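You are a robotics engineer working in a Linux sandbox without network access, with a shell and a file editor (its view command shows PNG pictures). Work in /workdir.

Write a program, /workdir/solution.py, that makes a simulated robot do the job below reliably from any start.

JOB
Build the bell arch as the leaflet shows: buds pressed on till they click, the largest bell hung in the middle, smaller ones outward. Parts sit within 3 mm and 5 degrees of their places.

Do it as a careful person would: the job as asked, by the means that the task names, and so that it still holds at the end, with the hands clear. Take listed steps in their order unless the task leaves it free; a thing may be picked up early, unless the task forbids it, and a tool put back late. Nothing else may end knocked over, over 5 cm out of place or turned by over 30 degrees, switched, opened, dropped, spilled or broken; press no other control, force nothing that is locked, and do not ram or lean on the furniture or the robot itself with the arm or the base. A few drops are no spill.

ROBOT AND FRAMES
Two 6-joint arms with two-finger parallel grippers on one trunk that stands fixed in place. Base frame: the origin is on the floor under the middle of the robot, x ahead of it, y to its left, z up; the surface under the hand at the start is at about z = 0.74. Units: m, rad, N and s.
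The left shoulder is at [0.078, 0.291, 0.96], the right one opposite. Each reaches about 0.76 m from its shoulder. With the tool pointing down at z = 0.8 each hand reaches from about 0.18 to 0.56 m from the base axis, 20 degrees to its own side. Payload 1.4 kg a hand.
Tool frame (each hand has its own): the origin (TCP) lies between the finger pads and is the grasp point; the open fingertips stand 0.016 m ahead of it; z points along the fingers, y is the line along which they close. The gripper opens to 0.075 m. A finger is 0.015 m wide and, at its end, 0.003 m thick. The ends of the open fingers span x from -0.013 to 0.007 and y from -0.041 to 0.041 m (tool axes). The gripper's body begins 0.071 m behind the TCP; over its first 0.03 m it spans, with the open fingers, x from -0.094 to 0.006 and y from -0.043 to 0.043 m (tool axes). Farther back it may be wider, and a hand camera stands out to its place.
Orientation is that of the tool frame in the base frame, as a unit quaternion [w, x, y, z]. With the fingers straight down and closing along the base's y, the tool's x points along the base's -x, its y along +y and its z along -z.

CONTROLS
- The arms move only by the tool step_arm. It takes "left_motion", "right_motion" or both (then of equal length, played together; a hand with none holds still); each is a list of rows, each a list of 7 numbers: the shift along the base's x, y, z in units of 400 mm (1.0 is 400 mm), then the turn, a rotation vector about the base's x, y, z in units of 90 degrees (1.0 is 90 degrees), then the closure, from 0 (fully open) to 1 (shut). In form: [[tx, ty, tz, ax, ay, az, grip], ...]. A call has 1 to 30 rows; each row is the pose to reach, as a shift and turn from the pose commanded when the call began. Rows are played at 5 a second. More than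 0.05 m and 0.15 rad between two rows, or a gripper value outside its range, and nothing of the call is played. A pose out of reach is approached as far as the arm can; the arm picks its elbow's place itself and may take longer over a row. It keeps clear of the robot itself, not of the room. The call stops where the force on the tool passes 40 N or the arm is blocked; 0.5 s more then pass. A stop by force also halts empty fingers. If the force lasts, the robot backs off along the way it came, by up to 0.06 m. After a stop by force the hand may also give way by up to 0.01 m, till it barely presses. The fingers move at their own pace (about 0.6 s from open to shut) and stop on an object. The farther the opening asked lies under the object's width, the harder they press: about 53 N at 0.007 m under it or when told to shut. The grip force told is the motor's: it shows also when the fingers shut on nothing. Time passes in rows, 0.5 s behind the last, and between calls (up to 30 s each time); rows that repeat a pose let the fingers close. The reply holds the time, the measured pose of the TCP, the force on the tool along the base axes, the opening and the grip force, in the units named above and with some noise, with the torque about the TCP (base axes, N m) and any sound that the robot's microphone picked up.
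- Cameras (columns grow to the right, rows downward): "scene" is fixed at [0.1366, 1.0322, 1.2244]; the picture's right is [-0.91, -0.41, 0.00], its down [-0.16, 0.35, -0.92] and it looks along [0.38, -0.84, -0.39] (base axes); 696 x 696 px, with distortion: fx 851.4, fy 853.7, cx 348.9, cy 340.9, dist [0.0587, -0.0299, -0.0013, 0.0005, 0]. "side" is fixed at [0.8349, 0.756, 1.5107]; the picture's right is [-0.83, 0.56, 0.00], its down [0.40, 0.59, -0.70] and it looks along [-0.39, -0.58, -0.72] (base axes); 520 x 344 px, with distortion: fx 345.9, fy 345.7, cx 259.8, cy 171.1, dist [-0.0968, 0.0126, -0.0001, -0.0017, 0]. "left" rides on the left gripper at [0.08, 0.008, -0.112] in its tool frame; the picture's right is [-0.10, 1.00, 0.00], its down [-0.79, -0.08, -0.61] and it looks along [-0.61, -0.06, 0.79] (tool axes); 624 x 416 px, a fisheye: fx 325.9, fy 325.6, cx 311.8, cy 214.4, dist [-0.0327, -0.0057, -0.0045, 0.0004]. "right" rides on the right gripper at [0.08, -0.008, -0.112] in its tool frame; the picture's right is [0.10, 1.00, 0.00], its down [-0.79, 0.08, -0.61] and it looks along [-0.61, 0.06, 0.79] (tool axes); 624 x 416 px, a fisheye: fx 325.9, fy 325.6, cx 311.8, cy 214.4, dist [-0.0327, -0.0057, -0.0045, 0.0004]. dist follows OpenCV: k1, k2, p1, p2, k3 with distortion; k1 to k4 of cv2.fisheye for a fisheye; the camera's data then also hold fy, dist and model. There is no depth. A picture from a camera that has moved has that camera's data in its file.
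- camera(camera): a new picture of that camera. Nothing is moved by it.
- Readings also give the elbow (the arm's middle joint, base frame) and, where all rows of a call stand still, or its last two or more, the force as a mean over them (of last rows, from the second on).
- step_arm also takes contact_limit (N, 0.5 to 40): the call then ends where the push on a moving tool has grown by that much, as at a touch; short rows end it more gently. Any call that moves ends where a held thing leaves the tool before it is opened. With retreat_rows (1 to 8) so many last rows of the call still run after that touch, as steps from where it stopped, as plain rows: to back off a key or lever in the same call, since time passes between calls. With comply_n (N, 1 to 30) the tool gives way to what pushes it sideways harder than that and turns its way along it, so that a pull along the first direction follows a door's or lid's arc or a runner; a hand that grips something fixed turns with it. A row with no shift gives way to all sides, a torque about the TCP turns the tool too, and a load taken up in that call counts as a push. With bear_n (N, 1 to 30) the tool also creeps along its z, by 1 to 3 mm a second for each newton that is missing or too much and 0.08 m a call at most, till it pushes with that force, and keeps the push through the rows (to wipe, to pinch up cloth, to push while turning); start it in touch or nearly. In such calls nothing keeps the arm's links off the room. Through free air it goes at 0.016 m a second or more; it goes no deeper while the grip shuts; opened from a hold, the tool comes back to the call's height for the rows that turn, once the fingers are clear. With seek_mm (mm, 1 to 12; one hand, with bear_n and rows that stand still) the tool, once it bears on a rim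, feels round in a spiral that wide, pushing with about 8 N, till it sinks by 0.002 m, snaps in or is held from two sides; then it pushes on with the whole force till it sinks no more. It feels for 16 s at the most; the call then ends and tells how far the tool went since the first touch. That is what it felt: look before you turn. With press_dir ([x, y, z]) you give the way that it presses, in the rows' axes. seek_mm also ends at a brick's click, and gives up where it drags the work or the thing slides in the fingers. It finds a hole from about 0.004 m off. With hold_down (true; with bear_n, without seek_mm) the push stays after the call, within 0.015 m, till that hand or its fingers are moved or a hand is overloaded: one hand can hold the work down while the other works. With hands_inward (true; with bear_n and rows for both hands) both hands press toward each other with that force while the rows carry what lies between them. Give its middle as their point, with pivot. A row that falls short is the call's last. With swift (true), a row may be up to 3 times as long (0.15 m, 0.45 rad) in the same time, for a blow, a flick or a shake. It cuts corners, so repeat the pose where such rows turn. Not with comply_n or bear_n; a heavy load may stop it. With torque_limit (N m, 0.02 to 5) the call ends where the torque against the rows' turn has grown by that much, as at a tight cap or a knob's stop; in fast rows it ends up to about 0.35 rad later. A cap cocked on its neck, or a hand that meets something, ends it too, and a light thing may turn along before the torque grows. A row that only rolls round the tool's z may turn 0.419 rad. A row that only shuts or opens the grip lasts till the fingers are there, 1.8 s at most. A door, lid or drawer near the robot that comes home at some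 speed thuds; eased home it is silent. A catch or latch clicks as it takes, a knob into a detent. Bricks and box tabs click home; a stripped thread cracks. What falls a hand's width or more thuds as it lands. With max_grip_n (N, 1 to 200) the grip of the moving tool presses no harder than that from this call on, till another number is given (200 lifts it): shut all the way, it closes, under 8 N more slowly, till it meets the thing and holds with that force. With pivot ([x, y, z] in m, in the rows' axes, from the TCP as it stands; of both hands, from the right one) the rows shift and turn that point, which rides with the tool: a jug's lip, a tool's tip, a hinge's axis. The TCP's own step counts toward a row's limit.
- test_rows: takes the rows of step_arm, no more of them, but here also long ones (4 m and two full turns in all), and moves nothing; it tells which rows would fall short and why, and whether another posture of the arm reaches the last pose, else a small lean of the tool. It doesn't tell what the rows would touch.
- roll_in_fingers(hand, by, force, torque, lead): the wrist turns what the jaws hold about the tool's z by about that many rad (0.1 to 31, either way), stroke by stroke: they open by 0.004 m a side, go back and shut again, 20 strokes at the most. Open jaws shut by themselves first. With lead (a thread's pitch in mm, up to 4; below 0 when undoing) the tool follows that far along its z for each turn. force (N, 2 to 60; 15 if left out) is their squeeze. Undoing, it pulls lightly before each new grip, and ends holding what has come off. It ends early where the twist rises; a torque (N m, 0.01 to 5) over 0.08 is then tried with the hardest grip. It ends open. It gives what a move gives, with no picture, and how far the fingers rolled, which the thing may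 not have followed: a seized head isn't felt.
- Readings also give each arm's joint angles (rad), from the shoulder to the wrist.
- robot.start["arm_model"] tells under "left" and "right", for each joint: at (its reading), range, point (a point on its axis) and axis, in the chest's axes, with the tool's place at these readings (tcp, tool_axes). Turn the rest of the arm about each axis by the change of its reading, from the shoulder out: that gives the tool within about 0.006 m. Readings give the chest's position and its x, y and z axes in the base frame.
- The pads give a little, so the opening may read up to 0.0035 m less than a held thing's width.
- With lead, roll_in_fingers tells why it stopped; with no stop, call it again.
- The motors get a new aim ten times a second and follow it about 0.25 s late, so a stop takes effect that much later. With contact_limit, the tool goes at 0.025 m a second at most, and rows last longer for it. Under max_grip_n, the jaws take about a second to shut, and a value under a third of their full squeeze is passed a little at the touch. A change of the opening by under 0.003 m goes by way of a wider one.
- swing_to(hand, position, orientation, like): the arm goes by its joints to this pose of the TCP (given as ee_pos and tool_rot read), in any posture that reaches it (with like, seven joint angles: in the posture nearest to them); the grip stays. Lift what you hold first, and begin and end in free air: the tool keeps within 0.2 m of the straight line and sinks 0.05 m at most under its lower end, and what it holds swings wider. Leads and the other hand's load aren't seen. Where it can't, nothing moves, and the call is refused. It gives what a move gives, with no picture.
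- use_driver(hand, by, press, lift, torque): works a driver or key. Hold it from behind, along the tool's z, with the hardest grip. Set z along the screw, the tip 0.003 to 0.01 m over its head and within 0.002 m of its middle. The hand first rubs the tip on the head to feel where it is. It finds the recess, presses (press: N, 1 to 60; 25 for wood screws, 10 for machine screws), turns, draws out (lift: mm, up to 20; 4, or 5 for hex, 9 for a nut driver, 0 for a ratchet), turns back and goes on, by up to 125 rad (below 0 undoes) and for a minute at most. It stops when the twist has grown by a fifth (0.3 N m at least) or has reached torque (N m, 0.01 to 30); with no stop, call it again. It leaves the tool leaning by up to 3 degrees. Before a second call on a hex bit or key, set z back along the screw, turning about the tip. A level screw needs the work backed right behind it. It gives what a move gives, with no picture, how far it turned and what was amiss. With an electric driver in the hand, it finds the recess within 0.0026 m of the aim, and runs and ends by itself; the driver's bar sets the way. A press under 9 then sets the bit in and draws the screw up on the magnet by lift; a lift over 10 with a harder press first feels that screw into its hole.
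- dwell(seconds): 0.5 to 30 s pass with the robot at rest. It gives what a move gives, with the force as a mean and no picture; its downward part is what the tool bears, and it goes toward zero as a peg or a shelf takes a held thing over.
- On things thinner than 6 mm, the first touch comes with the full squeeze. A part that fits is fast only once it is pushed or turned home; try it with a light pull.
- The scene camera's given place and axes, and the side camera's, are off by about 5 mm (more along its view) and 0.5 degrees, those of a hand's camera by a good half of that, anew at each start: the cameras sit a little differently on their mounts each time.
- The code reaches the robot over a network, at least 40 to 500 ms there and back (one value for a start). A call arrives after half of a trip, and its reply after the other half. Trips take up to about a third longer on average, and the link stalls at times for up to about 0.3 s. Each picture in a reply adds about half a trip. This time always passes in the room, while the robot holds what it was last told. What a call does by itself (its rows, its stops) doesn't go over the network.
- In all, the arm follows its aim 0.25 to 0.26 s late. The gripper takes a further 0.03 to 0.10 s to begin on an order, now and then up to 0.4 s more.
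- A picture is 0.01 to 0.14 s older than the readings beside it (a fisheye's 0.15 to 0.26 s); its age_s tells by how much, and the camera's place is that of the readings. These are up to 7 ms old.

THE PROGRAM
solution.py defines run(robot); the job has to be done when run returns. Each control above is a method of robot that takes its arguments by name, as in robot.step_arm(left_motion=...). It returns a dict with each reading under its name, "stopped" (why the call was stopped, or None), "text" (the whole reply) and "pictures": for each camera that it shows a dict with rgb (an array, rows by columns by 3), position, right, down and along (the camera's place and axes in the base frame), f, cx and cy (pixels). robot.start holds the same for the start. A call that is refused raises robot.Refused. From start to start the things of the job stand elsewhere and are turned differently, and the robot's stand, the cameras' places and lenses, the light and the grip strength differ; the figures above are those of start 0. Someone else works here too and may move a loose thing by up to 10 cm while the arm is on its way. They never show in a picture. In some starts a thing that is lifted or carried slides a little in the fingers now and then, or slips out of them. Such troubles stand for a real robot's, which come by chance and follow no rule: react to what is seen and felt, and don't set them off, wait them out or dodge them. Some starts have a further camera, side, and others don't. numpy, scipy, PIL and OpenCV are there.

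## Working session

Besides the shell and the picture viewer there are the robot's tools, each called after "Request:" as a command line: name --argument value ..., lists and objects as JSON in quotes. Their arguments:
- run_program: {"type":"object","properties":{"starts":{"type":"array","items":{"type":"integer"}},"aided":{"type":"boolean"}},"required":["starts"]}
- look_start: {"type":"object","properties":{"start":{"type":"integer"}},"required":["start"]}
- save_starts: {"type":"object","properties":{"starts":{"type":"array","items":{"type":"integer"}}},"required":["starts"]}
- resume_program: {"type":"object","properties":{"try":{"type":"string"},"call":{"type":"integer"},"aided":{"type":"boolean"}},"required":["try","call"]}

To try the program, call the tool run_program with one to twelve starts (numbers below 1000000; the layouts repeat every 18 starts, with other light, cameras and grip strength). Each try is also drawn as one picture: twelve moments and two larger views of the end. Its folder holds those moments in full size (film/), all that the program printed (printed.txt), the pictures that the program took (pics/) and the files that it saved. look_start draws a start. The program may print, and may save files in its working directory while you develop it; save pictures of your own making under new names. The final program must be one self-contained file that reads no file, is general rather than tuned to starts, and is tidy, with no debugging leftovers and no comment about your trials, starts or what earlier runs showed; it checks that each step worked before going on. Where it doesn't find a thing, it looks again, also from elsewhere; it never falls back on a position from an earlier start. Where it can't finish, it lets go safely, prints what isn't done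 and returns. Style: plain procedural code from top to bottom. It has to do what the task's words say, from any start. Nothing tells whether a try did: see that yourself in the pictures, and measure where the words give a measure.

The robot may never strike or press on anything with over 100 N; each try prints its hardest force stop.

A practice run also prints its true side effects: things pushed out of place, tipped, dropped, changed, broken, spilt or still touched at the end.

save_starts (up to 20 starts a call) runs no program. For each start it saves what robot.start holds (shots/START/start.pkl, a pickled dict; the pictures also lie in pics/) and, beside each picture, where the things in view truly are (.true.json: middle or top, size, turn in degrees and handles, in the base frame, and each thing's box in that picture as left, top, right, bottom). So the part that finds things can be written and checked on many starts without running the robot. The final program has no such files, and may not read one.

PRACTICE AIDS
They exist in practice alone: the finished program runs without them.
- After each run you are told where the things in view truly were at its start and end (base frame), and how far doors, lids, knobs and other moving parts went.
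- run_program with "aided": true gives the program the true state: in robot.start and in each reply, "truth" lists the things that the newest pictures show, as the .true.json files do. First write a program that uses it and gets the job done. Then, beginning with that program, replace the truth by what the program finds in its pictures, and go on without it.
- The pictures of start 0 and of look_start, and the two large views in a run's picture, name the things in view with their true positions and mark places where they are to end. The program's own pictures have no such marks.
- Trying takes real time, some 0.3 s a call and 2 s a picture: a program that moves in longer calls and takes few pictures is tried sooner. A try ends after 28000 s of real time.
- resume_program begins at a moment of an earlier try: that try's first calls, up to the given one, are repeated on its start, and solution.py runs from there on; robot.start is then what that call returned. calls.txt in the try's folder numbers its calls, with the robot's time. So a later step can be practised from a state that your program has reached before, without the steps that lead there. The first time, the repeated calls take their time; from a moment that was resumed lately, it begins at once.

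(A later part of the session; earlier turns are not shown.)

```bash
cd /workdir && wc -l src/*.py && cat build.sh && cat src/50_arm.py
```

```text
[ctx5 13:20] skills/main rewritten (confirm, is_down, find_arch, set_upright/nudge_crest). run 009 = first run of these, aided
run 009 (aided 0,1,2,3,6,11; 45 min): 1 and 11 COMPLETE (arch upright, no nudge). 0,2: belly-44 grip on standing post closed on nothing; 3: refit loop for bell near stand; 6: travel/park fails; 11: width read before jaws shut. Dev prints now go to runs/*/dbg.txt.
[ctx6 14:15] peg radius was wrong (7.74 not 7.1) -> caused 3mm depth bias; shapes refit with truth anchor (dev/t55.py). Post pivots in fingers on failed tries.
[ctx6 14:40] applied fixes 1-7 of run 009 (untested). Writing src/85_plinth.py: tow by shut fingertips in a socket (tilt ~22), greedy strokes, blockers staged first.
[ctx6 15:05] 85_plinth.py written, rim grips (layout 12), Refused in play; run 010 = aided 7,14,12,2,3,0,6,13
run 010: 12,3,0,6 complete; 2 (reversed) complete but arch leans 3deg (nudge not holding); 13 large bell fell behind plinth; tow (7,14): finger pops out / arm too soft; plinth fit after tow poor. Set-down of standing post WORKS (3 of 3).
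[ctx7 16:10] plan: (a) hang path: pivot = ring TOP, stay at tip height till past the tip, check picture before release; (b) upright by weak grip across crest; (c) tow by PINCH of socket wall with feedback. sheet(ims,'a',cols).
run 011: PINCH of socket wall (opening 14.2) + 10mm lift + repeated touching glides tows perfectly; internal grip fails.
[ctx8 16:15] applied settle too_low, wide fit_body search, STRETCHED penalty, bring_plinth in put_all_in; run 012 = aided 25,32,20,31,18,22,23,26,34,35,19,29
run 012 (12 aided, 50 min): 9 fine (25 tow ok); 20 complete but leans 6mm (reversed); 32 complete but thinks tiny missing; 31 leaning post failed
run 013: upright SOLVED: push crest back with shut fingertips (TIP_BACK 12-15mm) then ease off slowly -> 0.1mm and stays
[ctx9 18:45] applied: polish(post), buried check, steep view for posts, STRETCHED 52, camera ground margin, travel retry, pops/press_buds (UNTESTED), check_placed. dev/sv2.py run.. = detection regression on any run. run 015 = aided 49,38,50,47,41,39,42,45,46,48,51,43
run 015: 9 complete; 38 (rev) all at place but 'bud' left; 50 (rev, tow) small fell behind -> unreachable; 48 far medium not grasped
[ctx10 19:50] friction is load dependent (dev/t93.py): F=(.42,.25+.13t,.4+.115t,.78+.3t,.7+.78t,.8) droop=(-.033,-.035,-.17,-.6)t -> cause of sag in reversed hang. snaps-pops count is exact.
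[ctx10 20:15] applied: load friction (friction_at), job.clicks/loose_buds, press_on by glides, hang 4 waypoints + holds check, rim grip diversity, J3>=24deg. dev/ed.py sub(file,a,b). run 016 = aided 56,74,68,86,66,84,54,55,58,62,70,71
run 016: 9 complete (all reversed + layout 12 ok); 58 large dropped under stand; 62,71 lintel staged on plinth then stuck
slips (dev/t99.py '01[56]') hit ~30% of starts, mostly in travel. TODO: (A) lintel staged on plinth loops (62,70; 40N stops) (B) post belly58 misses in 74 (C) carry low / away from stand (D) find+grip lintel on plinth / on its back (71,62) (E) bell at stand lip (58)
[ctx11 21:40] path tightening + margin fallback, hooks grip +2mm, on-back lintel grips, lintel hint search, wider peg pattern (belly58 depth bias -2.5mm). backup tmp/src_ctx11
   152 src/10_geometry.py
    23 src/15_sizes.py
   179 src/20_shapes.py
   145 src/30_paths.py
   215 src/40_fit.py
   199 src/50_arm.py
   100 src/60_look.py
   288 src/65_find.py
   286 src/70_plan.py
    98 src/75_search.py
   492 src/80_skills.py
   141 src/85_plinth.py
    83 src/90_main.py
  2401 total
#!/bin/bash
cd /workdir; cat src/*.py $@ > solution.py; python -c "import ast;ast.parse(open('solution.py').read())" && wc -l solution.py


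# ---------------------------------------------------------------- driving an arm
# A joint rests short of its command by a friction that grows with its load, and its link lies off its reading by an offset,
# by a sag under the arm's weight and by the play of its gear. The readings are true near the ready posture.
# Shoulder and elbow stick and then jump, so fine corrections are left to the other joints.

FRICTION, LOAD_FRICTION = np.array([0.4, 0.28, 0.4, 0.72, 0.68, 0.74]) * DEG, np.array([0, 0.13, 0.115, 0.3, 0.78, 0]) * DEG
DROOP, RESTING_LAG = np.array([0, -0.033, -0.035, -0.17, -0.6, 0]) * DEG, np.array([2, 0.75, 0.75, 2, 2, 2])
SCATTER = np.array([0.12, 0.35, 0.3, 0.12, 0.08, 0.15]) * DEG
GEAR_PLAY = np.array([0.15, 0.03, 0.05, 0.06, 0.08, 0.08]) * DEG
USUAL_OFFSETS, USUAL_SAG = np.array([0, 0.21, -0.1, -0.87, 0, 0]) * DEG, np.array([0, 0.03, 0.24, 0.25, 0.8, 0]) * DEG
READY = solve_joints(frame(), frame(TOOL_DOWN, (0.24, 0, 0.02)))
ERROR_SPREAD = np.r_[np.array([0.4, 0.25, 0.5, 3, 1.2, 2.2]) * DEG, 1.3 * MM, 1.0 * MM, 0.6 * MM, 0.3 * DEG, 1.0 * DEG]
FULL_OPENING, TCP, STRETCHED = 0.075, np.zeros(3), 52 * DEG


def slopes(base, q, point=TCP):
    """How a point of the tool shifts and how the tool turns with each joint."""
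    now, near = tool_pose(base, q), tool_pose(base, q + 1e-4 * np.eye(6))
    return np.c_[near[:, :3, :3] @ point + near[:, :3, 3] - apply(now, point), rotvec(near[:, :3, :3] @ now[:3, :3].T)].T / 1e-4


def misfit(T, aim, point=TCP):
    return np.r_[apply(aim, point) - apply(T, point), rotvec(aim[:3, :3] @ T[:3, :3].T)]


def read_joints(reply, hand):
    """The joint angles, whose own readings are coarse, refined by the reading of the tool's pose."""
    q, s = reply[hand + "_joint angles"], SIDE[hand]
    q = np.array([-s * q[0], q[1], q[3], q[4], s * (q[5] - np.pi / 2), s * q[6]])
    T = frame(Rotation.from_quat(np.roll(reply[hand + "_tool_rot"], -1)).as_matrix(), reply[hand + "_ee_pos"])
    weights = np.repeat([12.0, 1.0], 3)
    slope = weights[:, None] * slopes(arm_base(hand), q)
    return q + np.linalg.solve(slope.T @ slope + np.eye(6), slope.T @ (weights * misfit(tool_pose(arm_base(hand), q), T)))


def with_errors(arm, errors):
    """A copy of the arm with these joint offsets, shift of the base and extra sag of the wrist."""
    shift = (tool_pose(frame(), READY) - tool_pose(frame(), READY + errors[:6]))[:3, 3] + errors[6:9] + 0.0052 * UP
    base = frame(turn(1, -1.0 * DEG), arm_base(arm.hand)[:3, 3] + shift)
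    return SimpleNamespace(**dict(vars(arm), base=base, offsets=USUAL_OFFSETS + errors[:6], sag=USUAL_SAG + np.r_[0, 0, 0, errors[9:], 0]))


def new_arm(reply, hand):
    read, picture = read_joints(reply, hand), reply["pictures"][hand]
    grey = picture["rgb"][360:400, 260:360].mean((0, 1))
    mount = inverse(tool_pose(arm_base(hand), read)) @ camera_pose(picture)
    arm = SimpleNamespace(hand=hand, cast=grey / grey.mean(), mount=mount, read=read, command=read, side=np.zeros(6),
                          asked=FULL_OPENING, opening=reply[hand + "_gripper_width"], force=np.zeros(3), heard="", held=None)
    return with_errors(arm, np.zeros(len(ERROR_SPREAD)))


def link_angles(arm, read, side):
    return read + arm.offsets + arm.sag * gravity_torques(read) - GEAR_PLAY * side


def posture(arm):
    return link_angles(arm, arm.read, arm.side)


def pose(arm):
    return tool_pose(arm.base, posture(arm))


def play_side(side, change):
    return np.clip(side + change / GEAR_PLAY, -1, 1)


def friction_at(q):
    """Each joint's friction in this posture, and the lead that its command needs to bear the load."""
    torques = gravity_torques(q)
    return FRICTION + LOAD_FRICTION * np.abs(torques), DROOP * torques


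def commands(arm, postures, touching):
    """The joint commands under which the links pass through these postures, none too far from the one before."""
    start, side, (friction, droop) = posture(arm), arm.side, friction_at(arm.read)
    lag = (arm.command - arm.read - droop) / friction
    aims, before, lead = [arm.command], start, np.clip(lag, -RESTING_LAG, RESTING_LAG)
    for q in postures:
        way = np.sign(q - before) * (np.abs(q - before) > 0.02 * DEG)
        kept = (way * lag > 0.5) * (1.0 if touching else np.exp(-np.abs(q - start) / (1.5 * DEG)))
        side, lead = np.where(way, way, side), np.where(way, kept * lag + (1 - kept) * way, lead)
        read, before = q, np.where(way, q, before)
        for _ in range(3):
            read = read + q - link_angles(arm, read, side)
        friction, droop = friction_at(read)
        aim = read + droop + lead * friction
        step = misfit(*tool_pose(frame(), [aims[-1], aim]))
        count = int(max(np.linalg.norm(step[:3]) / 0.046, np.linalg.norm(step[3:]) / 0.142)) + 1
        aims += list(np.linspace(aims[-1], aim, count + 1)[1:])
    return np.array(aims[1:])


def motion_rows(arm, aims):
    start, T = tool_pose(frame(), arm.command), tool_pose(frame(), aims)
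    return np.c_[(T[:, :3, 3] - start[:3, 3]) / 0.4, rotvec(T[:, :3, :3] @ start[:3, :3].T) / (np.pi / 2),
                 np.full(len(T), np.clip(1 - arm.asked / FULL_OPENING, 0, 1))].tolist()


def take_readings(arm, reply, aims, whole, touching):
    """Follow the joints' friction and play through the commands that were played."""
    read = read_joints(reply, arm.hand)
    if not whole:
        aims = aims[:np.argmin(np.abs(aims - read).max(1))]
    guess, run, (friction, droop) = arm.read, np.zeros(6), friction_at(read)
    for aim in aims - droop:
        change = np.clip(guess, aim - friction, aim + friction) - guess
        guess, run = guess + change, np.where(change * run < 0, 0, run) + change
        arm.side = play_side(arm.side, change)
    travelled = np.abs(run) > 2.5 * DEG
    arm.side = np.where(travelled, arm.side, play_side(arm.side, read - guess))
    lag = (aims[-1] - read if whole else 0) - droop
    if whole and not touching:
        lag = np.clip(lag + 0.2 * travelled * (np.sign(run) * friction - lag), -2.5 * friction, 2.5 * friction)
    arm.read, arm.command, arm.opening = read, read + droop + lag, reply[arm.hand + "_gripper_width"]
    arm.force, arm.heard = np.array(reply[arm.hand + "_ft_force"]), arm.heard + " " + reply.get("heard", "")


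def play(job, arm, postures, touching=False, **options):
    """Take the arm through these postures, one a row. False if it was stopped. When touching, it keeps up its push."""
    aims = commands(arm, postures, touching)
    for first in range(0, len(aims), 30):
        try:
            reply = job.robot.step_arm(**{arm.hand + "_motion": motion_rows(arm, aims[first:first + 30])}, **options)
        except job.robot.Refused:
            return False
        whole = not reply["stopped"] and not any(" hand " in key for key in reply)
        take_readings(arm, reply, aims[first:first + 30], whole, touching or first + 30 < len(aims))
        job.clicks += sum(sign * reply.get("heard", "").count(sound) for sound, sign in (("snap", 1), ("click", 1), ("pop", -1)))
        if not whole:
            return False
    return True


def clicked(arm):
    """Whether the held thing was heard to click, with no pop after it."""
    return arm.held is not None and max(arm.heard.rfind("snap"), arm.heard.rfind("click")) > arm.heard.rfind("pop")


def set_fingers(job, arm, opening, **options):
    """Open or shut the fingers and wait till they are still."""
    arm.asked = opening
    for _ in range(4):
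        before = arm.opening
        play(job, arm, [posture(arm)] * 2, **options)
        if min(abs(arm.opening - before), abs(arm.opening - opening)) < 0.001:
            return


def glide(job, arm, T, step=0.008, touching=False):
    """Take the tool to T in a straight line."""
    miss = misfit(pose(arm), T)
    count = int(max(np.linalg.norm(miss[:3]), 0.2 * np.linalg.norm(miss[3:])) / step) + 1
    rows = [q for q in solve_joints(arm.base, blend(pose(arm), T, np.r_[1:count + 1, count] / count)) if joint_room(arm, q) > -0.02]
    return play(job, arm, rows or [posture(arm)], touching)


def settle(job, arm, T, tolerance, points=(TCP,), hover=None):
    """Bring some points of the tool to where they lie in T, stirring as few joints as will do.

    With hover, they are to stay about so far above, on the arc that the shoulder alone will lower them along.
    """
    def too_low(miss):
        return np.maximum(10 * miss[2::6] - hover / 2, 0).max() if hover else 0.0

    for tolerance in tolerance * np.linspace(1, 2.5, 9 if tolerance < 0.001 else 4):
        q, miss, slope = posture(arm), [], []
        for point in points:
            weights, moves = np.diag([1, 1, 1, 0.03, 0.03, 0.03]), slopes(arm.base, q, point)
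            if hover:
                weights[:3, 2] = np.r_[-moves[:2, 1] / moves[2, 1], 0.1]
            miss.append(weights @ misfit(pose(arm), T, point) + 0.1 * (hover or 0) * np.eye(6)[2])
            slope.append(weights @ moves)
        miss, slope = np.concatenate(miss), np.vstack(slope)
        if np.all(np.linalg.norm(miss.reshape(-1, 2, 3), axis=2) < (tolerance, max(tolerance, 0.0007))) and too_low(miss) < 0.001:
            return
        best, change = np.linalg.norm(miss) + too_low(miss), None
        for joints in (list(some) for count in range(1, 7) for some in combinations(range(6), count)):
            steps = np.linalg.solve(slope[:, joints].T @ slope[:, joints] + 1e-5 * np.eye(len(joints)), slope[:, joints].T @ miss)
            left = np.linalg.norm(np.r_[miss - slope[:, joints] @ steps, 0.6 * (np.linalg.norm(slope, axis=0) * SCATTER)[joints]])
            left += too_low(miss - slope[:, joints] @ steps) + 0.1 * steps @ steps
            if left < best:
                best, change = left, np.eye(6)[:, joints] @ steps
        if change is None or clicked(arm) or not play(job, arm, timed(arm, [q, q + change], 0.5)):
            return


def height_over(arm, T, points):
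    """How far the highest of some points of the tool is above where it lies in T."""
    return (apply(pose(arm), points) - apply(T, points))[:, 2].max()


def sink(job, arm, point, by):
    """Lower a point of the tool by the shoulder alone."""
    q = posture(arm)
    change = -np.eye(6)[1] * by / slopes(arm.base, q, point)[2, 1]
    return play(job, arm, q + np.array([0.3, 0.55, 0.8, 1, 1])[:, None] * change, touching=True)
```

```bash
cd /workdir && cat src/80_skills.py
```

```text
# ---------------------------------------------------------------- keeping things in sight

def refit(job, thing, views, shift=0.004):
    """Fit a loose thing anew where it is believed to lie. False if it is not there."""
    if thing.kind in ("plinth", "lintel"):
        found = match_shape(job, thing, thing.T, views, [shift, shift, 0.0015, 0.01, 0.02, 0.02], (14, 7, 4, 2), 150, 4.0)
    else:
        found = settled_match(job, thing, thing.T, views, shift, (14, 7, 4, 2), 150)
        found = polish(job, thing, found, views) if found["match"] > 0.25 and len(views) == 1 else found
        unturned = match_shape(job, thing, thing.T, views, np.minimum(resting_spread(thing.T, shift), 0.02), (14, 7, 4, 2), 150)
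        found = unturned if thing.T[2, 2] < 0.9 and unturned["match"] > found["match"] - 0.08 else found
    if found["match"] < 0.3 or found["count"] < 25:
        return False
    flipped = thing.kind in BELLS and thing.T[:3, 1] @ found["T"][:3, 1] < 0
    thing.T, thing.match = found["T"] @ frame(turn(2, np.pi * flipped)), found["match"]
    return True


def holds(arm):
    return arm.opening > arm.least_opening


def fit_held(job, arm, view):
    """Update where the held thing sits in the fingers, allowing for a slip. False if it is neither there nor screened."""
    thing, back, first = arm.held, inverse(arm.mount), arm.first_grasp
    pivot = inverse(first)[:3, 3]
    targets = [(view, job.shapes[thing.kind], screens(job, view, thing))]
    spin = 0.15 * np.abs(first[:3, 2]) * (thing.kind in BELLS)
    tries = []
    for slack, reaches in ((1, (6, 4, 2, 2)), (3, (14, 7, 3, 2)), (8, (36, 16, 8, 4, 2))):
        spread = np.r_[0.0006 * slack, 0.0005, 0.0006 * slack, np.array([0.02, 0.03 * slack, 0.02]) + spin]
        found = fit(targets, lambda x: [back @ nudged(first, x, pivot)], spread, reaches=reaches, guesses=100 * slack)
        tries.append(dict(found, match=found["match"] - 0.04 * (slack > 1), slipped=slack > 1))
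    found = best_match(tries)
    if not holds(arm) or found["match"] < 0.27 or tries[0]["count"] < 30:
        return holds(arm) and tries[0]["count"] < 30
    arm.grasp = nudged(first, found["x"], pivot)
    arm.first_grasp = arm.grasp if found["slipped"] else first
    thing.T, thing.match = pose(arm) @ arm.grasp, found["match"]
    return True


def arch_parts(job, *kinds):
    return [thing for thing in job.things if (thing.placed or thing.kind == "plinth") and thing.kind in (kinds or KIT)]


def fit_body(job, view, body, riders, point, spread, searches=((1, (10, 6, 3, 2)), (4, (32, 12, 6, 3, 2)))):
    """Fit some things as one body that turns about this point, and move its riders along. False if it is not seen there."""
    centre, back = frame(p=point), inverse(view["T"])
    targets = [(view, job.shapes[thing.kind], screens(job, view, thing)) for thing in body]

    def change(x):
        return nudged(centre, x) @ inverse(centre)

    tries = [fit(targets, lambda x: back @ change(x) @ np.array([thing.T for thing in body]), slack * np.array(spread),
                 reaches=reaches, guesses=150 * slack) for slack, reaches in searches]
    found = tries[-1] if tries[-1]["match"] > tries[0]["match"] + 0.04 else tries[0]
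    if found["match"] < 0.33 or found["count"] < 40:
        return False
    for thing in riders:
        thing.T, thing.match = change(found["x"]) @ thing.T, found["match"]
    return True


def fit_support(job, view, kind, point):
    """Update the pose of what a part of this kind is to sit on. The posts have some play, and the lintel may lean."""
    if kind in BELLS:
        return fit_body(job, view, arch_parts(job, "lintel"), arch_parts(job, "lintel", "bud", *BELLS), point,
                        [0.002, 0.002, 0.0015, 0.006, 0.02, 0.008])
    plinth, posts = things_of(job, "plinth")[0], arch_parts(job, "post")
    for post in posts:
        post.T = in_socket(plinth.T, post.slot)
    if not fit_body(job, view, arch_parts(job, "plinth", "post", "lintel"), arch_parts(job), point, [0.002, 0.002, 0.001, 0.004, 0.004, 0.008]):
        return False
    for post in posts * (kind != "post"):
        fit_body(job, view, [post], [post], post.T[:3, 3], [0.0003, 0.0003, 1e-5, 1e-4, 1e-4, 1e-4], [(1, (3, 2))])
    return True


def seated(job, thing, view):
    """Whether the picture shows a part at its place in the arch."""
    if not fit_support(job, view, thing.kind, middle_of(thing)):
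        return False
    spot = places_of(job, thing.kind)[thing.slot]
    thing.T = spot.T
    spread = [0.003, 0.003, 0.002, 0.2, 0.2, 0.2] if thing.kind in BELLS else [0.0015] * 3 + [0.01] * 3
    found = match_shape(job, thing, spot.T, [view], spread, (12, 6, 3, 2), 200)
    miss = misfit(spot.T, found["T"], spot.pivot)
    print("  check", thing.kind, round(found["match"], 2), found["count"], miss[:3] * 1000, miss[3:] / DEG)
    return found["match"] > 0.33 and found["count"] > 30 and np.linalg.norm(miss[:2]) < 0.009 and abs(miss[2]) < 0.005


def confirm(job, thing, views):
    """Whether one of these views, or else of four new ones, shows a part at its place."""
    if any(seated(job, thing, view) for view in views if in_picture(view, pixels_of(view, middle_of(thing)))):
        return True
    for count in range(4):
        views += filter(None, [look_at(job, middle_of(thing), views[len(views) - count:], 0.22, thing)])
        if views and seated(job, thing, views[-1]):
            return True
    return False


def check_placed(job, thing, views):
    """A part that no picture shows at its place is searched for. If it lies nowhere else either, it stays in doubt."""
    thing.seen = confirm(job, thing, views)
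    if not thing.seen and not lose(job, thing):
        job.things.append(thing)
    thing.placed = True


# ---------------------------------------------------------------- taking and leaving

PROBES = ((0, 0), (-1, 0), (1, 0), (-2, 0), (2, 0), (0, 0), (0, 1), (0, -1), (-3, 0), (3, 0), (1, 1), (-1, -1), (1, -1), (-1, 1))


def let_go(job, arm, wider=0.014):
    """Open the fingers and draw them back."""
    if arm.held is not None:
        arm.held.T = pose(arm) @ arm.grasp
    arm.held = None
    set_fingers(job, arm, min(arm.opening + wider, FULL_OPENING), max_grip_n=200)
    glide(job, arm, backed(pose(arm)), 0.012)


def lookout(job, arm, thing, tool):
    """A pose above the grip from which the thing can be seen with the fingers well clear of it."""
    tools = np.array([shifted(backed(tool, back), rise * UP) for back, rise in ((0.07, 0.01), (0.06, 0.0), (0.045, 0.0))])
    marks = rate(job, arm, tools[:, None], np.full(len(tools), arm.asked), obstacles(job, arm, thing))
    return tools[np.argmax(np.minimum(marks, 0.8))]


def look_round(job, point):
    """Look anew at the loose parts near a point, since one of them may have been moved."""
    view = look_at(job, point, [], 0.3)
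    for thing in job.things if view else []:
        if thing.kind in STEPS and not thing.placed and np.linalg.norm(middle_of(thing) - point) < 0.2 and not refit(job, thing, [view]):
            lose(job, thing)


def reach(job, arm, T, tolerance):
    """Take the tool straight to T. False if something holds it up."""
    if glide(job, arm, T, 0.01) and np.linalg.norm(misfit(pose(arm), T)[:3]) < 0.011:
        settle(job, arm, T, tolerance)
    return np.linalg.norm(misfit(pose(arm), T)[:3]) < 0.008


def approach(job, arm, move):
    """Bring the open fingers from the lookout round a thing, going by pictures. Returns the tool's aim, or None."""
    thing, planned, above, views = move.thing, move.thing.T, pose(arm), []
    for back, shift in ((0.03, 0.004), (0.012, 0.002), (0.0, 0.0)):
        views += [take_view(job, arm)] if shift else []
        seen = not shift or refit(job, thing, views, shift)
        change, tool = misfit(planned, thing.T, move.grip.point), thing.T @ inverse(planned) @ move.take
        if len(views) == 1 and (np.linalg.norm(change[:3]) > 0.008 or np.linalg.norm(change[3:]) > 0.25):
            return None
        if not (seen and reach(job, arm, backed(tool, back), 0.003 if back else 0.0012)):
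            break
    else:
        return tool
    glide(job, arm, above, 0.012)
    job.refused.append((move.hand, move.take))
    print("  blocked" if seen else "  unseen")
    if seen:
        look_round(job, middle_of(thing))
    elif thing.placed:
        check_placed(job, thing, views)
    else:
        lose(job, thing)
    return None


def take(job, move):
    """Close the fingers on a thing. False if that has to be planned anew."""
    arm, thing, grip = job.arms[move.hand], move.thing, move.grip
    arm.asked = grip.gap
    if not (park(job, other_arm(job, arm)) and travel(job, arm, lookout(job, arm, thing, move.take))):
        job.refused.append((move.hand, move.take))
        return False
    tool = approach(job, arm, move)
    if tool is None:
        return False
    set_fingers(job, arm, 0.0, max_grip_n=grip.force)
    print("  take", misfit(pose(arm), tool)[:3] * 1000, round(arm.opening * 1000, 1), round(thing.match, 2))
    move.origin, move.take = thing.T, pose(arm)
    if not grip.widths[0] < arm.opening + 0.001 < grip.widths[1]:
        let_go(job, arm, grip.gap - arm.opening)
        job.refused.append((move.hand, move.take))
        return False
    grasp = inverse(pose(arm)) @ thing.T
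    arm.held, arm.grasp, arm.least_opening = thing, shifted(grasp, (0, -apply(grasp, grip.point)[1], 0)), 0.5 * grip.widths[0] - 0.001
    arm.first_grasp, arm.heard, thing.moves = arm.grasp, "", thing.moves + 1
    return True


def spot_now(job, move):
    return places_of(job, move.thing.kind)[move.spot.slot] if move.spot.goal else move.spot


def key_points(arm, spot):
    """The points of the held thing that have to be exact, in the tool's frame."""
    return apply(arm.grasp, [SPAN * MM * Y_AXIS, -SPAN * MM * Y_AXIS] if arm.held.kind == "lintel" else [spot.pivot])


def aim_for(job, arm, move):
    """The tool's pose in which the held thing is at its spot."""
    kind, spot = move.thing.kind, spot_now(job, move)
    tool = spot.T @ inverse(move.spot.T) @ move.leave
    held = tool @ arm.grasp
    if kind == "lintel" and not move.pitch:
        tool = spot.T @ inverse(arm.grasp)
    elif kind in BELLS and spot.goal:
        tool = frame(turn(2, 0.6 * wrap(np.arctan2(*(spot.T[:3, :2].T @ held[:3, 1])), np.pi))) @ tool
    elif not move.pitch:
        tool = frame(rotation(np.cross(held[:3, 2], spot.T[:3, 2]))) @ tool
    tool = shifted(tool, apply(spot.T, spot.pivot) - apply(tool @ arm.grasp, spot.pivot))
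    skin = job.shapes[kind]["spots"]
    return shifted(tool, (not spot.goal) * (apply(spot.T, skin)[:, 2].min() - apply(tool @ arm.grasp, skin)[:, 2].min()) * UP)


def line_up(job, arm, move, by, tolerance, hover=None):
    """Bring the held thing to its goal shifted by so much, going by pictures of both. Returns the tool's aim, or None."""
    tool = shifted(aim_for(job, arm, move), by)
    for _ in range(3):
        settle(job, arm, tool, max(tolerance, 0.001), key_points(arm, move.spot), hover)
        view, spot = take_view(job, arm), spot_now(job, move)
        if clicked(arm) or not (fit_held(job, arm, view) and fit_support(job, view, arm.held.kind, apply(spot.T, spot.pivot))):
            return None
        before, tool = tool, shifted(aim_for(job, arm, move), by)
        if joint_room(arm, solve_joints(arm.base, tool)) < 0:
            return None
        if max(np.linalg.norm(misfit(before, tool, point)[:3]) for point in key_points(arm, move.spot)) < max(0.003, 2 * tolerance):
            break
    settle(job, arm, tool, tolerance, key_points(arm, move.spot), hover)
    return tool if holds(arm) else None


def enter(job, arm, tool, points):
    """Lower the held part from over the pose where it begins to enter till it is well in. False if it catches."""
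    depth, slack = (0.012, 0.005) if arm.held.kind == "lintel" else (0.007, 0.003)
    for _ in range(3):
        sink(job, arm, points.mean(0), max(height_over(arm, tool, points.mean(0)[None]) + depth, 0.002))
        if height_over(arm, tool, points) < slack - depth or clicked(arm):
            return True
    return False


def press_on(job, arm):
    """Press the held bud straight down, a little harder each time, till it clicks; then ease off. False if it does not click."""
    start, point = pose(arm), arm.grasp[None, :3, 3]
    for push in (0.005, 0.005, 0.006, 0.007, 0.008, 0.008, 0.008):
        if not clicked(arm):
            glide(job, arm, shifted(start, (height_over(arm, start, point) - push) * UP), 0.003, touching=True)
            print("  press", misfit(pose(arm), start, point[0])[:3] * 1000, arm.force, arm.heard.split())
    play(job, arm, [posture(arm)])
    return clicked(arm)


def push_home(job, arm, tool, points):
    """Push a post or the lintel, once it has entered, down to its seat. False if it sticks on the way."""
    height = height_over(arm, tool, points)
    for _ in range(5):
        glide(job, arm, shifted(tool, max(height - 0.014, -0.004) * UP), 0.004, touching=True)
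        before, height = height, height_over(arm, tool, points)
        print("  home", round(height * 1000, 1), misfit(pose(arm), tool, points.mean(0))[:3] * 1000, arm.force)
        if before < 0.01 and height < 0.002 or height > before - 0.002:
            break
    return height < 0.008


def lower_onto(job, arm, move):
    """Lower the held part into its hole or onto its pins. Where it catches, lift it and try beside.

    The camera judges distance least well, and sees a post held low down from the side nearer than it is.
    """
    entry = ENTRY[arm.held.kind] * MM
    if line_up(job, arm, move, move.spot.approach[-1], 0.003) is None:
        return False
    nearer = 2 * (move.grip.name == "belly" and move.grip.tilt > 0)
    for ahead, aside in PROBES:
        across = unit(pose(arm)[:3, 1] * [1, 1, 0])
        beside = 0.001 * aside * across + 0.0012 * (ahead - nearer) * np.cross(across, UP)
        tool = line_up(job, arm, move, entry * UP + beside, 0.0003, 0.007)
        if tool is None or clicked(arm):
            return clicked(arm)
        points, home = key_points(arm, move.spot), shifted(tool, -entry * UP)
        entered = enter(job, arm, tool, points)
        print("  lower", ahead, aside, entered, misfit(pose(arm), tool, points.mean(0))[:3] * 1000, arm.force, arm.heard.split())
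        if entered and arm.held.kind == "bud" and press_on(job, arm):
            return True
        if entered and arm.held.kind != "bud" and push_home(job, arm, home, points) and is_down(job, arm, move):
            return True
        glide(job, arm, shifted(tool, 0.007 * UP), 0.005)
    return False


def is_down(job, arm, move):
    """Whether a picture agrees that the held part has gone down, rather than having slid up in the fingers."""
    view, spot = take_view(job, arm), spot_now(job, move)
    if holds(arm) and fit_held(job, arm, view):
        fit_support(job, view, arm.held.kind, spot.T[:3, 3])
    height = height_over(arm, spot_now(job, move).T @ inverse(arm.grasp), key_points(arm, spot))
    print("  down", round(height * 1000, 1))
    return height < (0.007 if arm.held.kind == "lintel" else 0.01)


def hang(job, arm, move):
    """Pass the held bell's ring over the hook's tip and down into its dip. Where a picture does not show it there, go back and try anew."""
    for _ in range(3):
        way = spot_now(job, move).approach[::-1]
        tool = line_up(job, arm, move, way[0], 0.0015)
        if tool is None:
            return False
        for by in way[1:] - way[0]:
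            glide(job, arm, shifted(tool, by), 0.005)
            print("  glide", misfit(pose(arm), shifted(tool, by), key_points(arm, move.spot)[0])[:3] * 1000)
            if not holds(arm):
                return False
            settle(job, arm, shifted(tool, by), 0.002, key_points(arm, move.spot))
        view = take_view(job, arm)
        fit_held(job, arm, view)
        fit_support(job, view, arm.held.kind, middle_of(arm.held))
        ahead, aside, above = apply(inverse(spot_now(job, move).T) @ pose(arm) @ arm.grasp, move.spot.pivot) - move.spot.pivot
        print("  hang", np.array([ahead, aside, above]) * 1000)
        if holds(arm) and ahead > -0.005 and abs(aside) < 0.006 and -0.004 < above < 0.012:
            return True
        for by in way[-2::-1] - way[0]:
            glide(job, arm, shifted(tool, by), 0.005)
    return False


def set_down(job, arm, move):
    """Put the held thing at a resting place and see how it has settled. False if it did not get there."""
    if not travel(job, arm, shifted(aim_for(job, arm, move), 0.025 * UP)):
        return False
    fit_held(job, arm, take_view(job, arm))
    tool = aim_for(job, arm, move)
    tool = shifted(tool, max(FELT_TOP + 0.006 - (apply(tool, HAND_BALLS[:, :3])[:, 2] - HAND_BALLS[:, 3]).min(), 0) * UP)
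    glide(job, arm, shifted(tool, 0.008 * UP))
    settle(job, arm, shifted(tool, 0.008 * UP), 0.003, [TCP, arm.grasp[:3, 3]])
    if not holds(arm):
        return False
    glide(job, arm, shifted(tool, -0.003 * UP), 0.004)
    let_go(job, arm, move.grip.gap - arm.opening)
    move.thing.T = shifted(move.spot.T, (middle_of(move.thing) - apply(move.spot.T, MIDDLE[move.thing.kind] * MM * UP)) * [1, 1, 0] * (not move.pitch))
    if not refit(job, move.thing, [take_view(job, arm)], 0.006):
        lose(job, move.thing)
    return True


def check_goal(job, arm, move):
    """Check on a part that has left the fingers at its goal."""
    move.thing.T, move.thing.slot = spot_now(job, move).T, move.spot.slot
    check_placed(job, move.thing, [take_view(job, arm)])


def put_in(job, arm, move):
    """Bring the held part into the arch and let it go there. False if it is still in the hand or was lost on the way."""
    thing, start = move.thing, move.spot.approach[-1]
    if not (travel(job, arm, shifted(aim_for(job, arm, move), start)) and (hang if thing.kind in BELLS else lower_onto)(job, arm, move)):
        return False
    let_go(job, arm, 0.012)
    check_goal(job, arm, move)
    return True


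def loose_buds(job):
    """How many of the buds on the arch were heard to pop and have not clicked again."""
    return max(len(arch_parts(job, "bud")) - job.clicks, 0)


def press_buds(job):
    """While a bud is loose, grip each in turn and press it."""
    for bud in arch_parts(job, "bud") * 2:
        if loose_buds(job) and any(bud is thing for thing in job.things):
            options, clicks = choices(job, bud, places_of(job, "bud")[bud.slot]), job.clicks
            move = safest_move(job, bud, options, [options], [])
            if move.risk < 100 and take(job, move):
                if job.clicks <= clicks:
                    press_on(job, job.arms[move.hand])
                print("  pressed", job.clicks)
                let_go(job, job.arms[move.hand], 0.012)


def find_arch(job):
    """Look at the plinth anew. If it has been moved, search for it and take the parts on it along."""
    plinth = things_of(job, "plinth")[0]
    view = look_at(job, middle_of(plinth), [])
    if view is None or fit_support(job, view, "post", middle_of(plinth)):
        return
    if not lose(job, plinth):
        job.things.append(plinth)
    for thing in arch_parts(job, *STEPS):
        thing.T = things_of(job, "plinth")[0].T @ inverse(plinth.T) @ thing.T


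def do_move(job, move):
    """One pick and place. A thing that cannot be left as planned goes back to where it lay."""
    arm, thing = job.arms[move.hand], move.thing
    if not take(job, move):
        return
    glide(job, arm, shifted(pose(arm), lying_at(thing.T).approach[0]))
    if fit_held(job, arm, take_view(job, arm)) and (put_in if move.spot.goal else set_down)(job, arm, move):
        return
    set_fingers(job, arm, 0.0)
    print("  failed", arm.opening, arm.heard.split())
    back = SimpleNamespace(**dict(vars(move), spot=new_spot(move.origin, []), leave=move.take, pitch=0))
    if holds(arm):
        job.refused.append((move.hand, move.leave))
    if not any(holds(arm) and set_down(job, arm, back) for _ in range(2)):
        let_go(job, arm, 0.03)
        if move.spot.goal and np.linalg.norm((thing.T - spot_now(job, move).T)[:3, 3]) < 0.045 and "thud" not in arm.heard:
            check_goal(job, arm, move)
        else:
            lose(job, thing)
    if move.spot.goal:
        find_arch(job)


# ---------------------------------------------------------------- setting the arch upright

CREST_CLEAR, TIP_BACK = 0.024, 0.013


def upright_lintel(plinth, x=(0.0, 0.0, 0.0)):
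    """The lintel's pose over the plinth when the arch leans, twists and sways by so much."""
    return (plinth @ frame(turn(1, x[0]) @ turn(2, x[1]), np.array([SOCKET_X, 0, 35]) * MM)
            @ frame(p=(0, x[2], (SHOULDER - ENTRY["post"]) * MM)))


def fit_lean(job, view):
    """Update the plinth and what stands on it. Returns how far the lintel lies off its place."""
    plinth, lintel, back = things_of(job, "plinth")[0], things_of(job, "lintel")[0], inverse(view["T"])

    def place(x):
        return np.array([nudged(plinth.T, x), upright_lintel(nudged(plinth.T, x), x[6:])])

    found = fit([(view, job.shapes[thing.kind], screens(job, view, thing)) for thing in (plinth, lintel)], lambda x: back @ place(x),
                [0.003, 0.003, 0.002, 0.005, 0.005, 0.008, 0.03, 0.01, 0.001], reaches=(20, 10, 5, 3, 2), guesses=400)
    if found["match"] > 0.33:
        change = place(found["x"])[1] @ inverse(lintel.T)
        for thing in arch_parts(job, "lintel", "bud", *BELLS):
            thing.T = change @ thing.T
        plinth.T = place(found["x"])[0]
    print("  lean", round(found["match"], 2), found["x"][6:] * [1 / DEG, 1 / DEG, 1000], found["doubt"][6] / DEG)
    return (lintel.T - upright_lintel(plinth.T))[:3, 3]


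def crest_push(job):
    """The mark, arm and tool pose (in the plinth's frame) that are best for touching the upright crest with the shut fingertips."""
    plinth = things_of(job, "plinth")[0]
    R = plinth.T[:3, :3].T @ np.array([tool_axes(yaw * DEG, tilt * DEG) for yaw in range(-60, 61, 10) for tilt in range(0, 46, 5)])
    tips = np.vstack([job.shapes[finger]["spots"] for finger in ("finger_a", "finger_b")]) @ R.transpose(0, 2, 1)
    lowest = tips[..., 2].min(1)
    foremost = np.where(tips[..., 2] < lowest[:, None] + 0.018, tips[..., 0], -1).max(1)
    local = upright_lintel(frame()) @ frame(R, np.array([CREST_X[0], 18, 37]) * MM - np.c_[foremost, 0.016 * R[:, 1, 2], lowest])
    ways = np.stack([plinth.T @ shifted(local, by) for by in (TIP_BACK * X_AXIS, -CREST_CLEAR * X_AXIS, 0.03 * UP - CREST_CLEAR * X_AXIS)], 1)
    solids = obstacles(job, job.arms["left"], *things_of(job, "lintel"))
    return best_of(job, lambda arm: rate(job, arm, ways, np.zeros(len(R)), solids) - np.abs(R[:, 0, 1]) + 0.5 * R[:, 0, 2], local)


def straighten(job):
    """Tip the arch back as far as its play allows and ease it forward again: so its pegs come to bear on the backs of their holes."""
    plinth, (mark, arm, local) = things_of(job, "plinth")[0], crest_push(job)
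    arm.asked = 0.0
    print("  crest", mark, arm.hand, local[:3, 2])
    if np.isinf(mark) or not (park(job, other_arm(job, arm)) and travel(job, arm, plinth.T @ shifted(local, 0.03 * UP - CREST_CLEAR * X_AXIS))):
        return
    fit_lean(job, take_view(job, arm))
    clear, back = (plinth.T @ shifted(local, by * X_AXIS) for by in (-CREST_CLEAR, TIP_BACK))
    glide(job, arm, clear)
    settle(job, arm, clear, 0.002)
    for step in (0.002, 0.002, 0.001):
        glide(job, arm, back, step, touching=True)
    print("  pushed", misfit(pose(arm), back)[:3] * 1000, arm.force)
    fit_lean(job, take_view(job, arm))
    glide(job, arm, clear, 0.0008)
    glide(job, arm, backed(clear), 0.012)


def set_upright(job):
    """The posts have play in their sockets, so the bells' weight can leave the arch leaning. Returns the last view of it, in a list."""
    plinth = things_of(job, "plinth")[0]
    for _ in range(3):
        straighten(job)
        view = look_at(job, apply(plinth.T, 0.11 * UP), [], 0.3)
        job.lean = abs(fit_lean(job, view) @ plinth.T[:3, 0]) if view else np.inf
        if job.lean < 0.002:
            break
    return [view] if view else []
```

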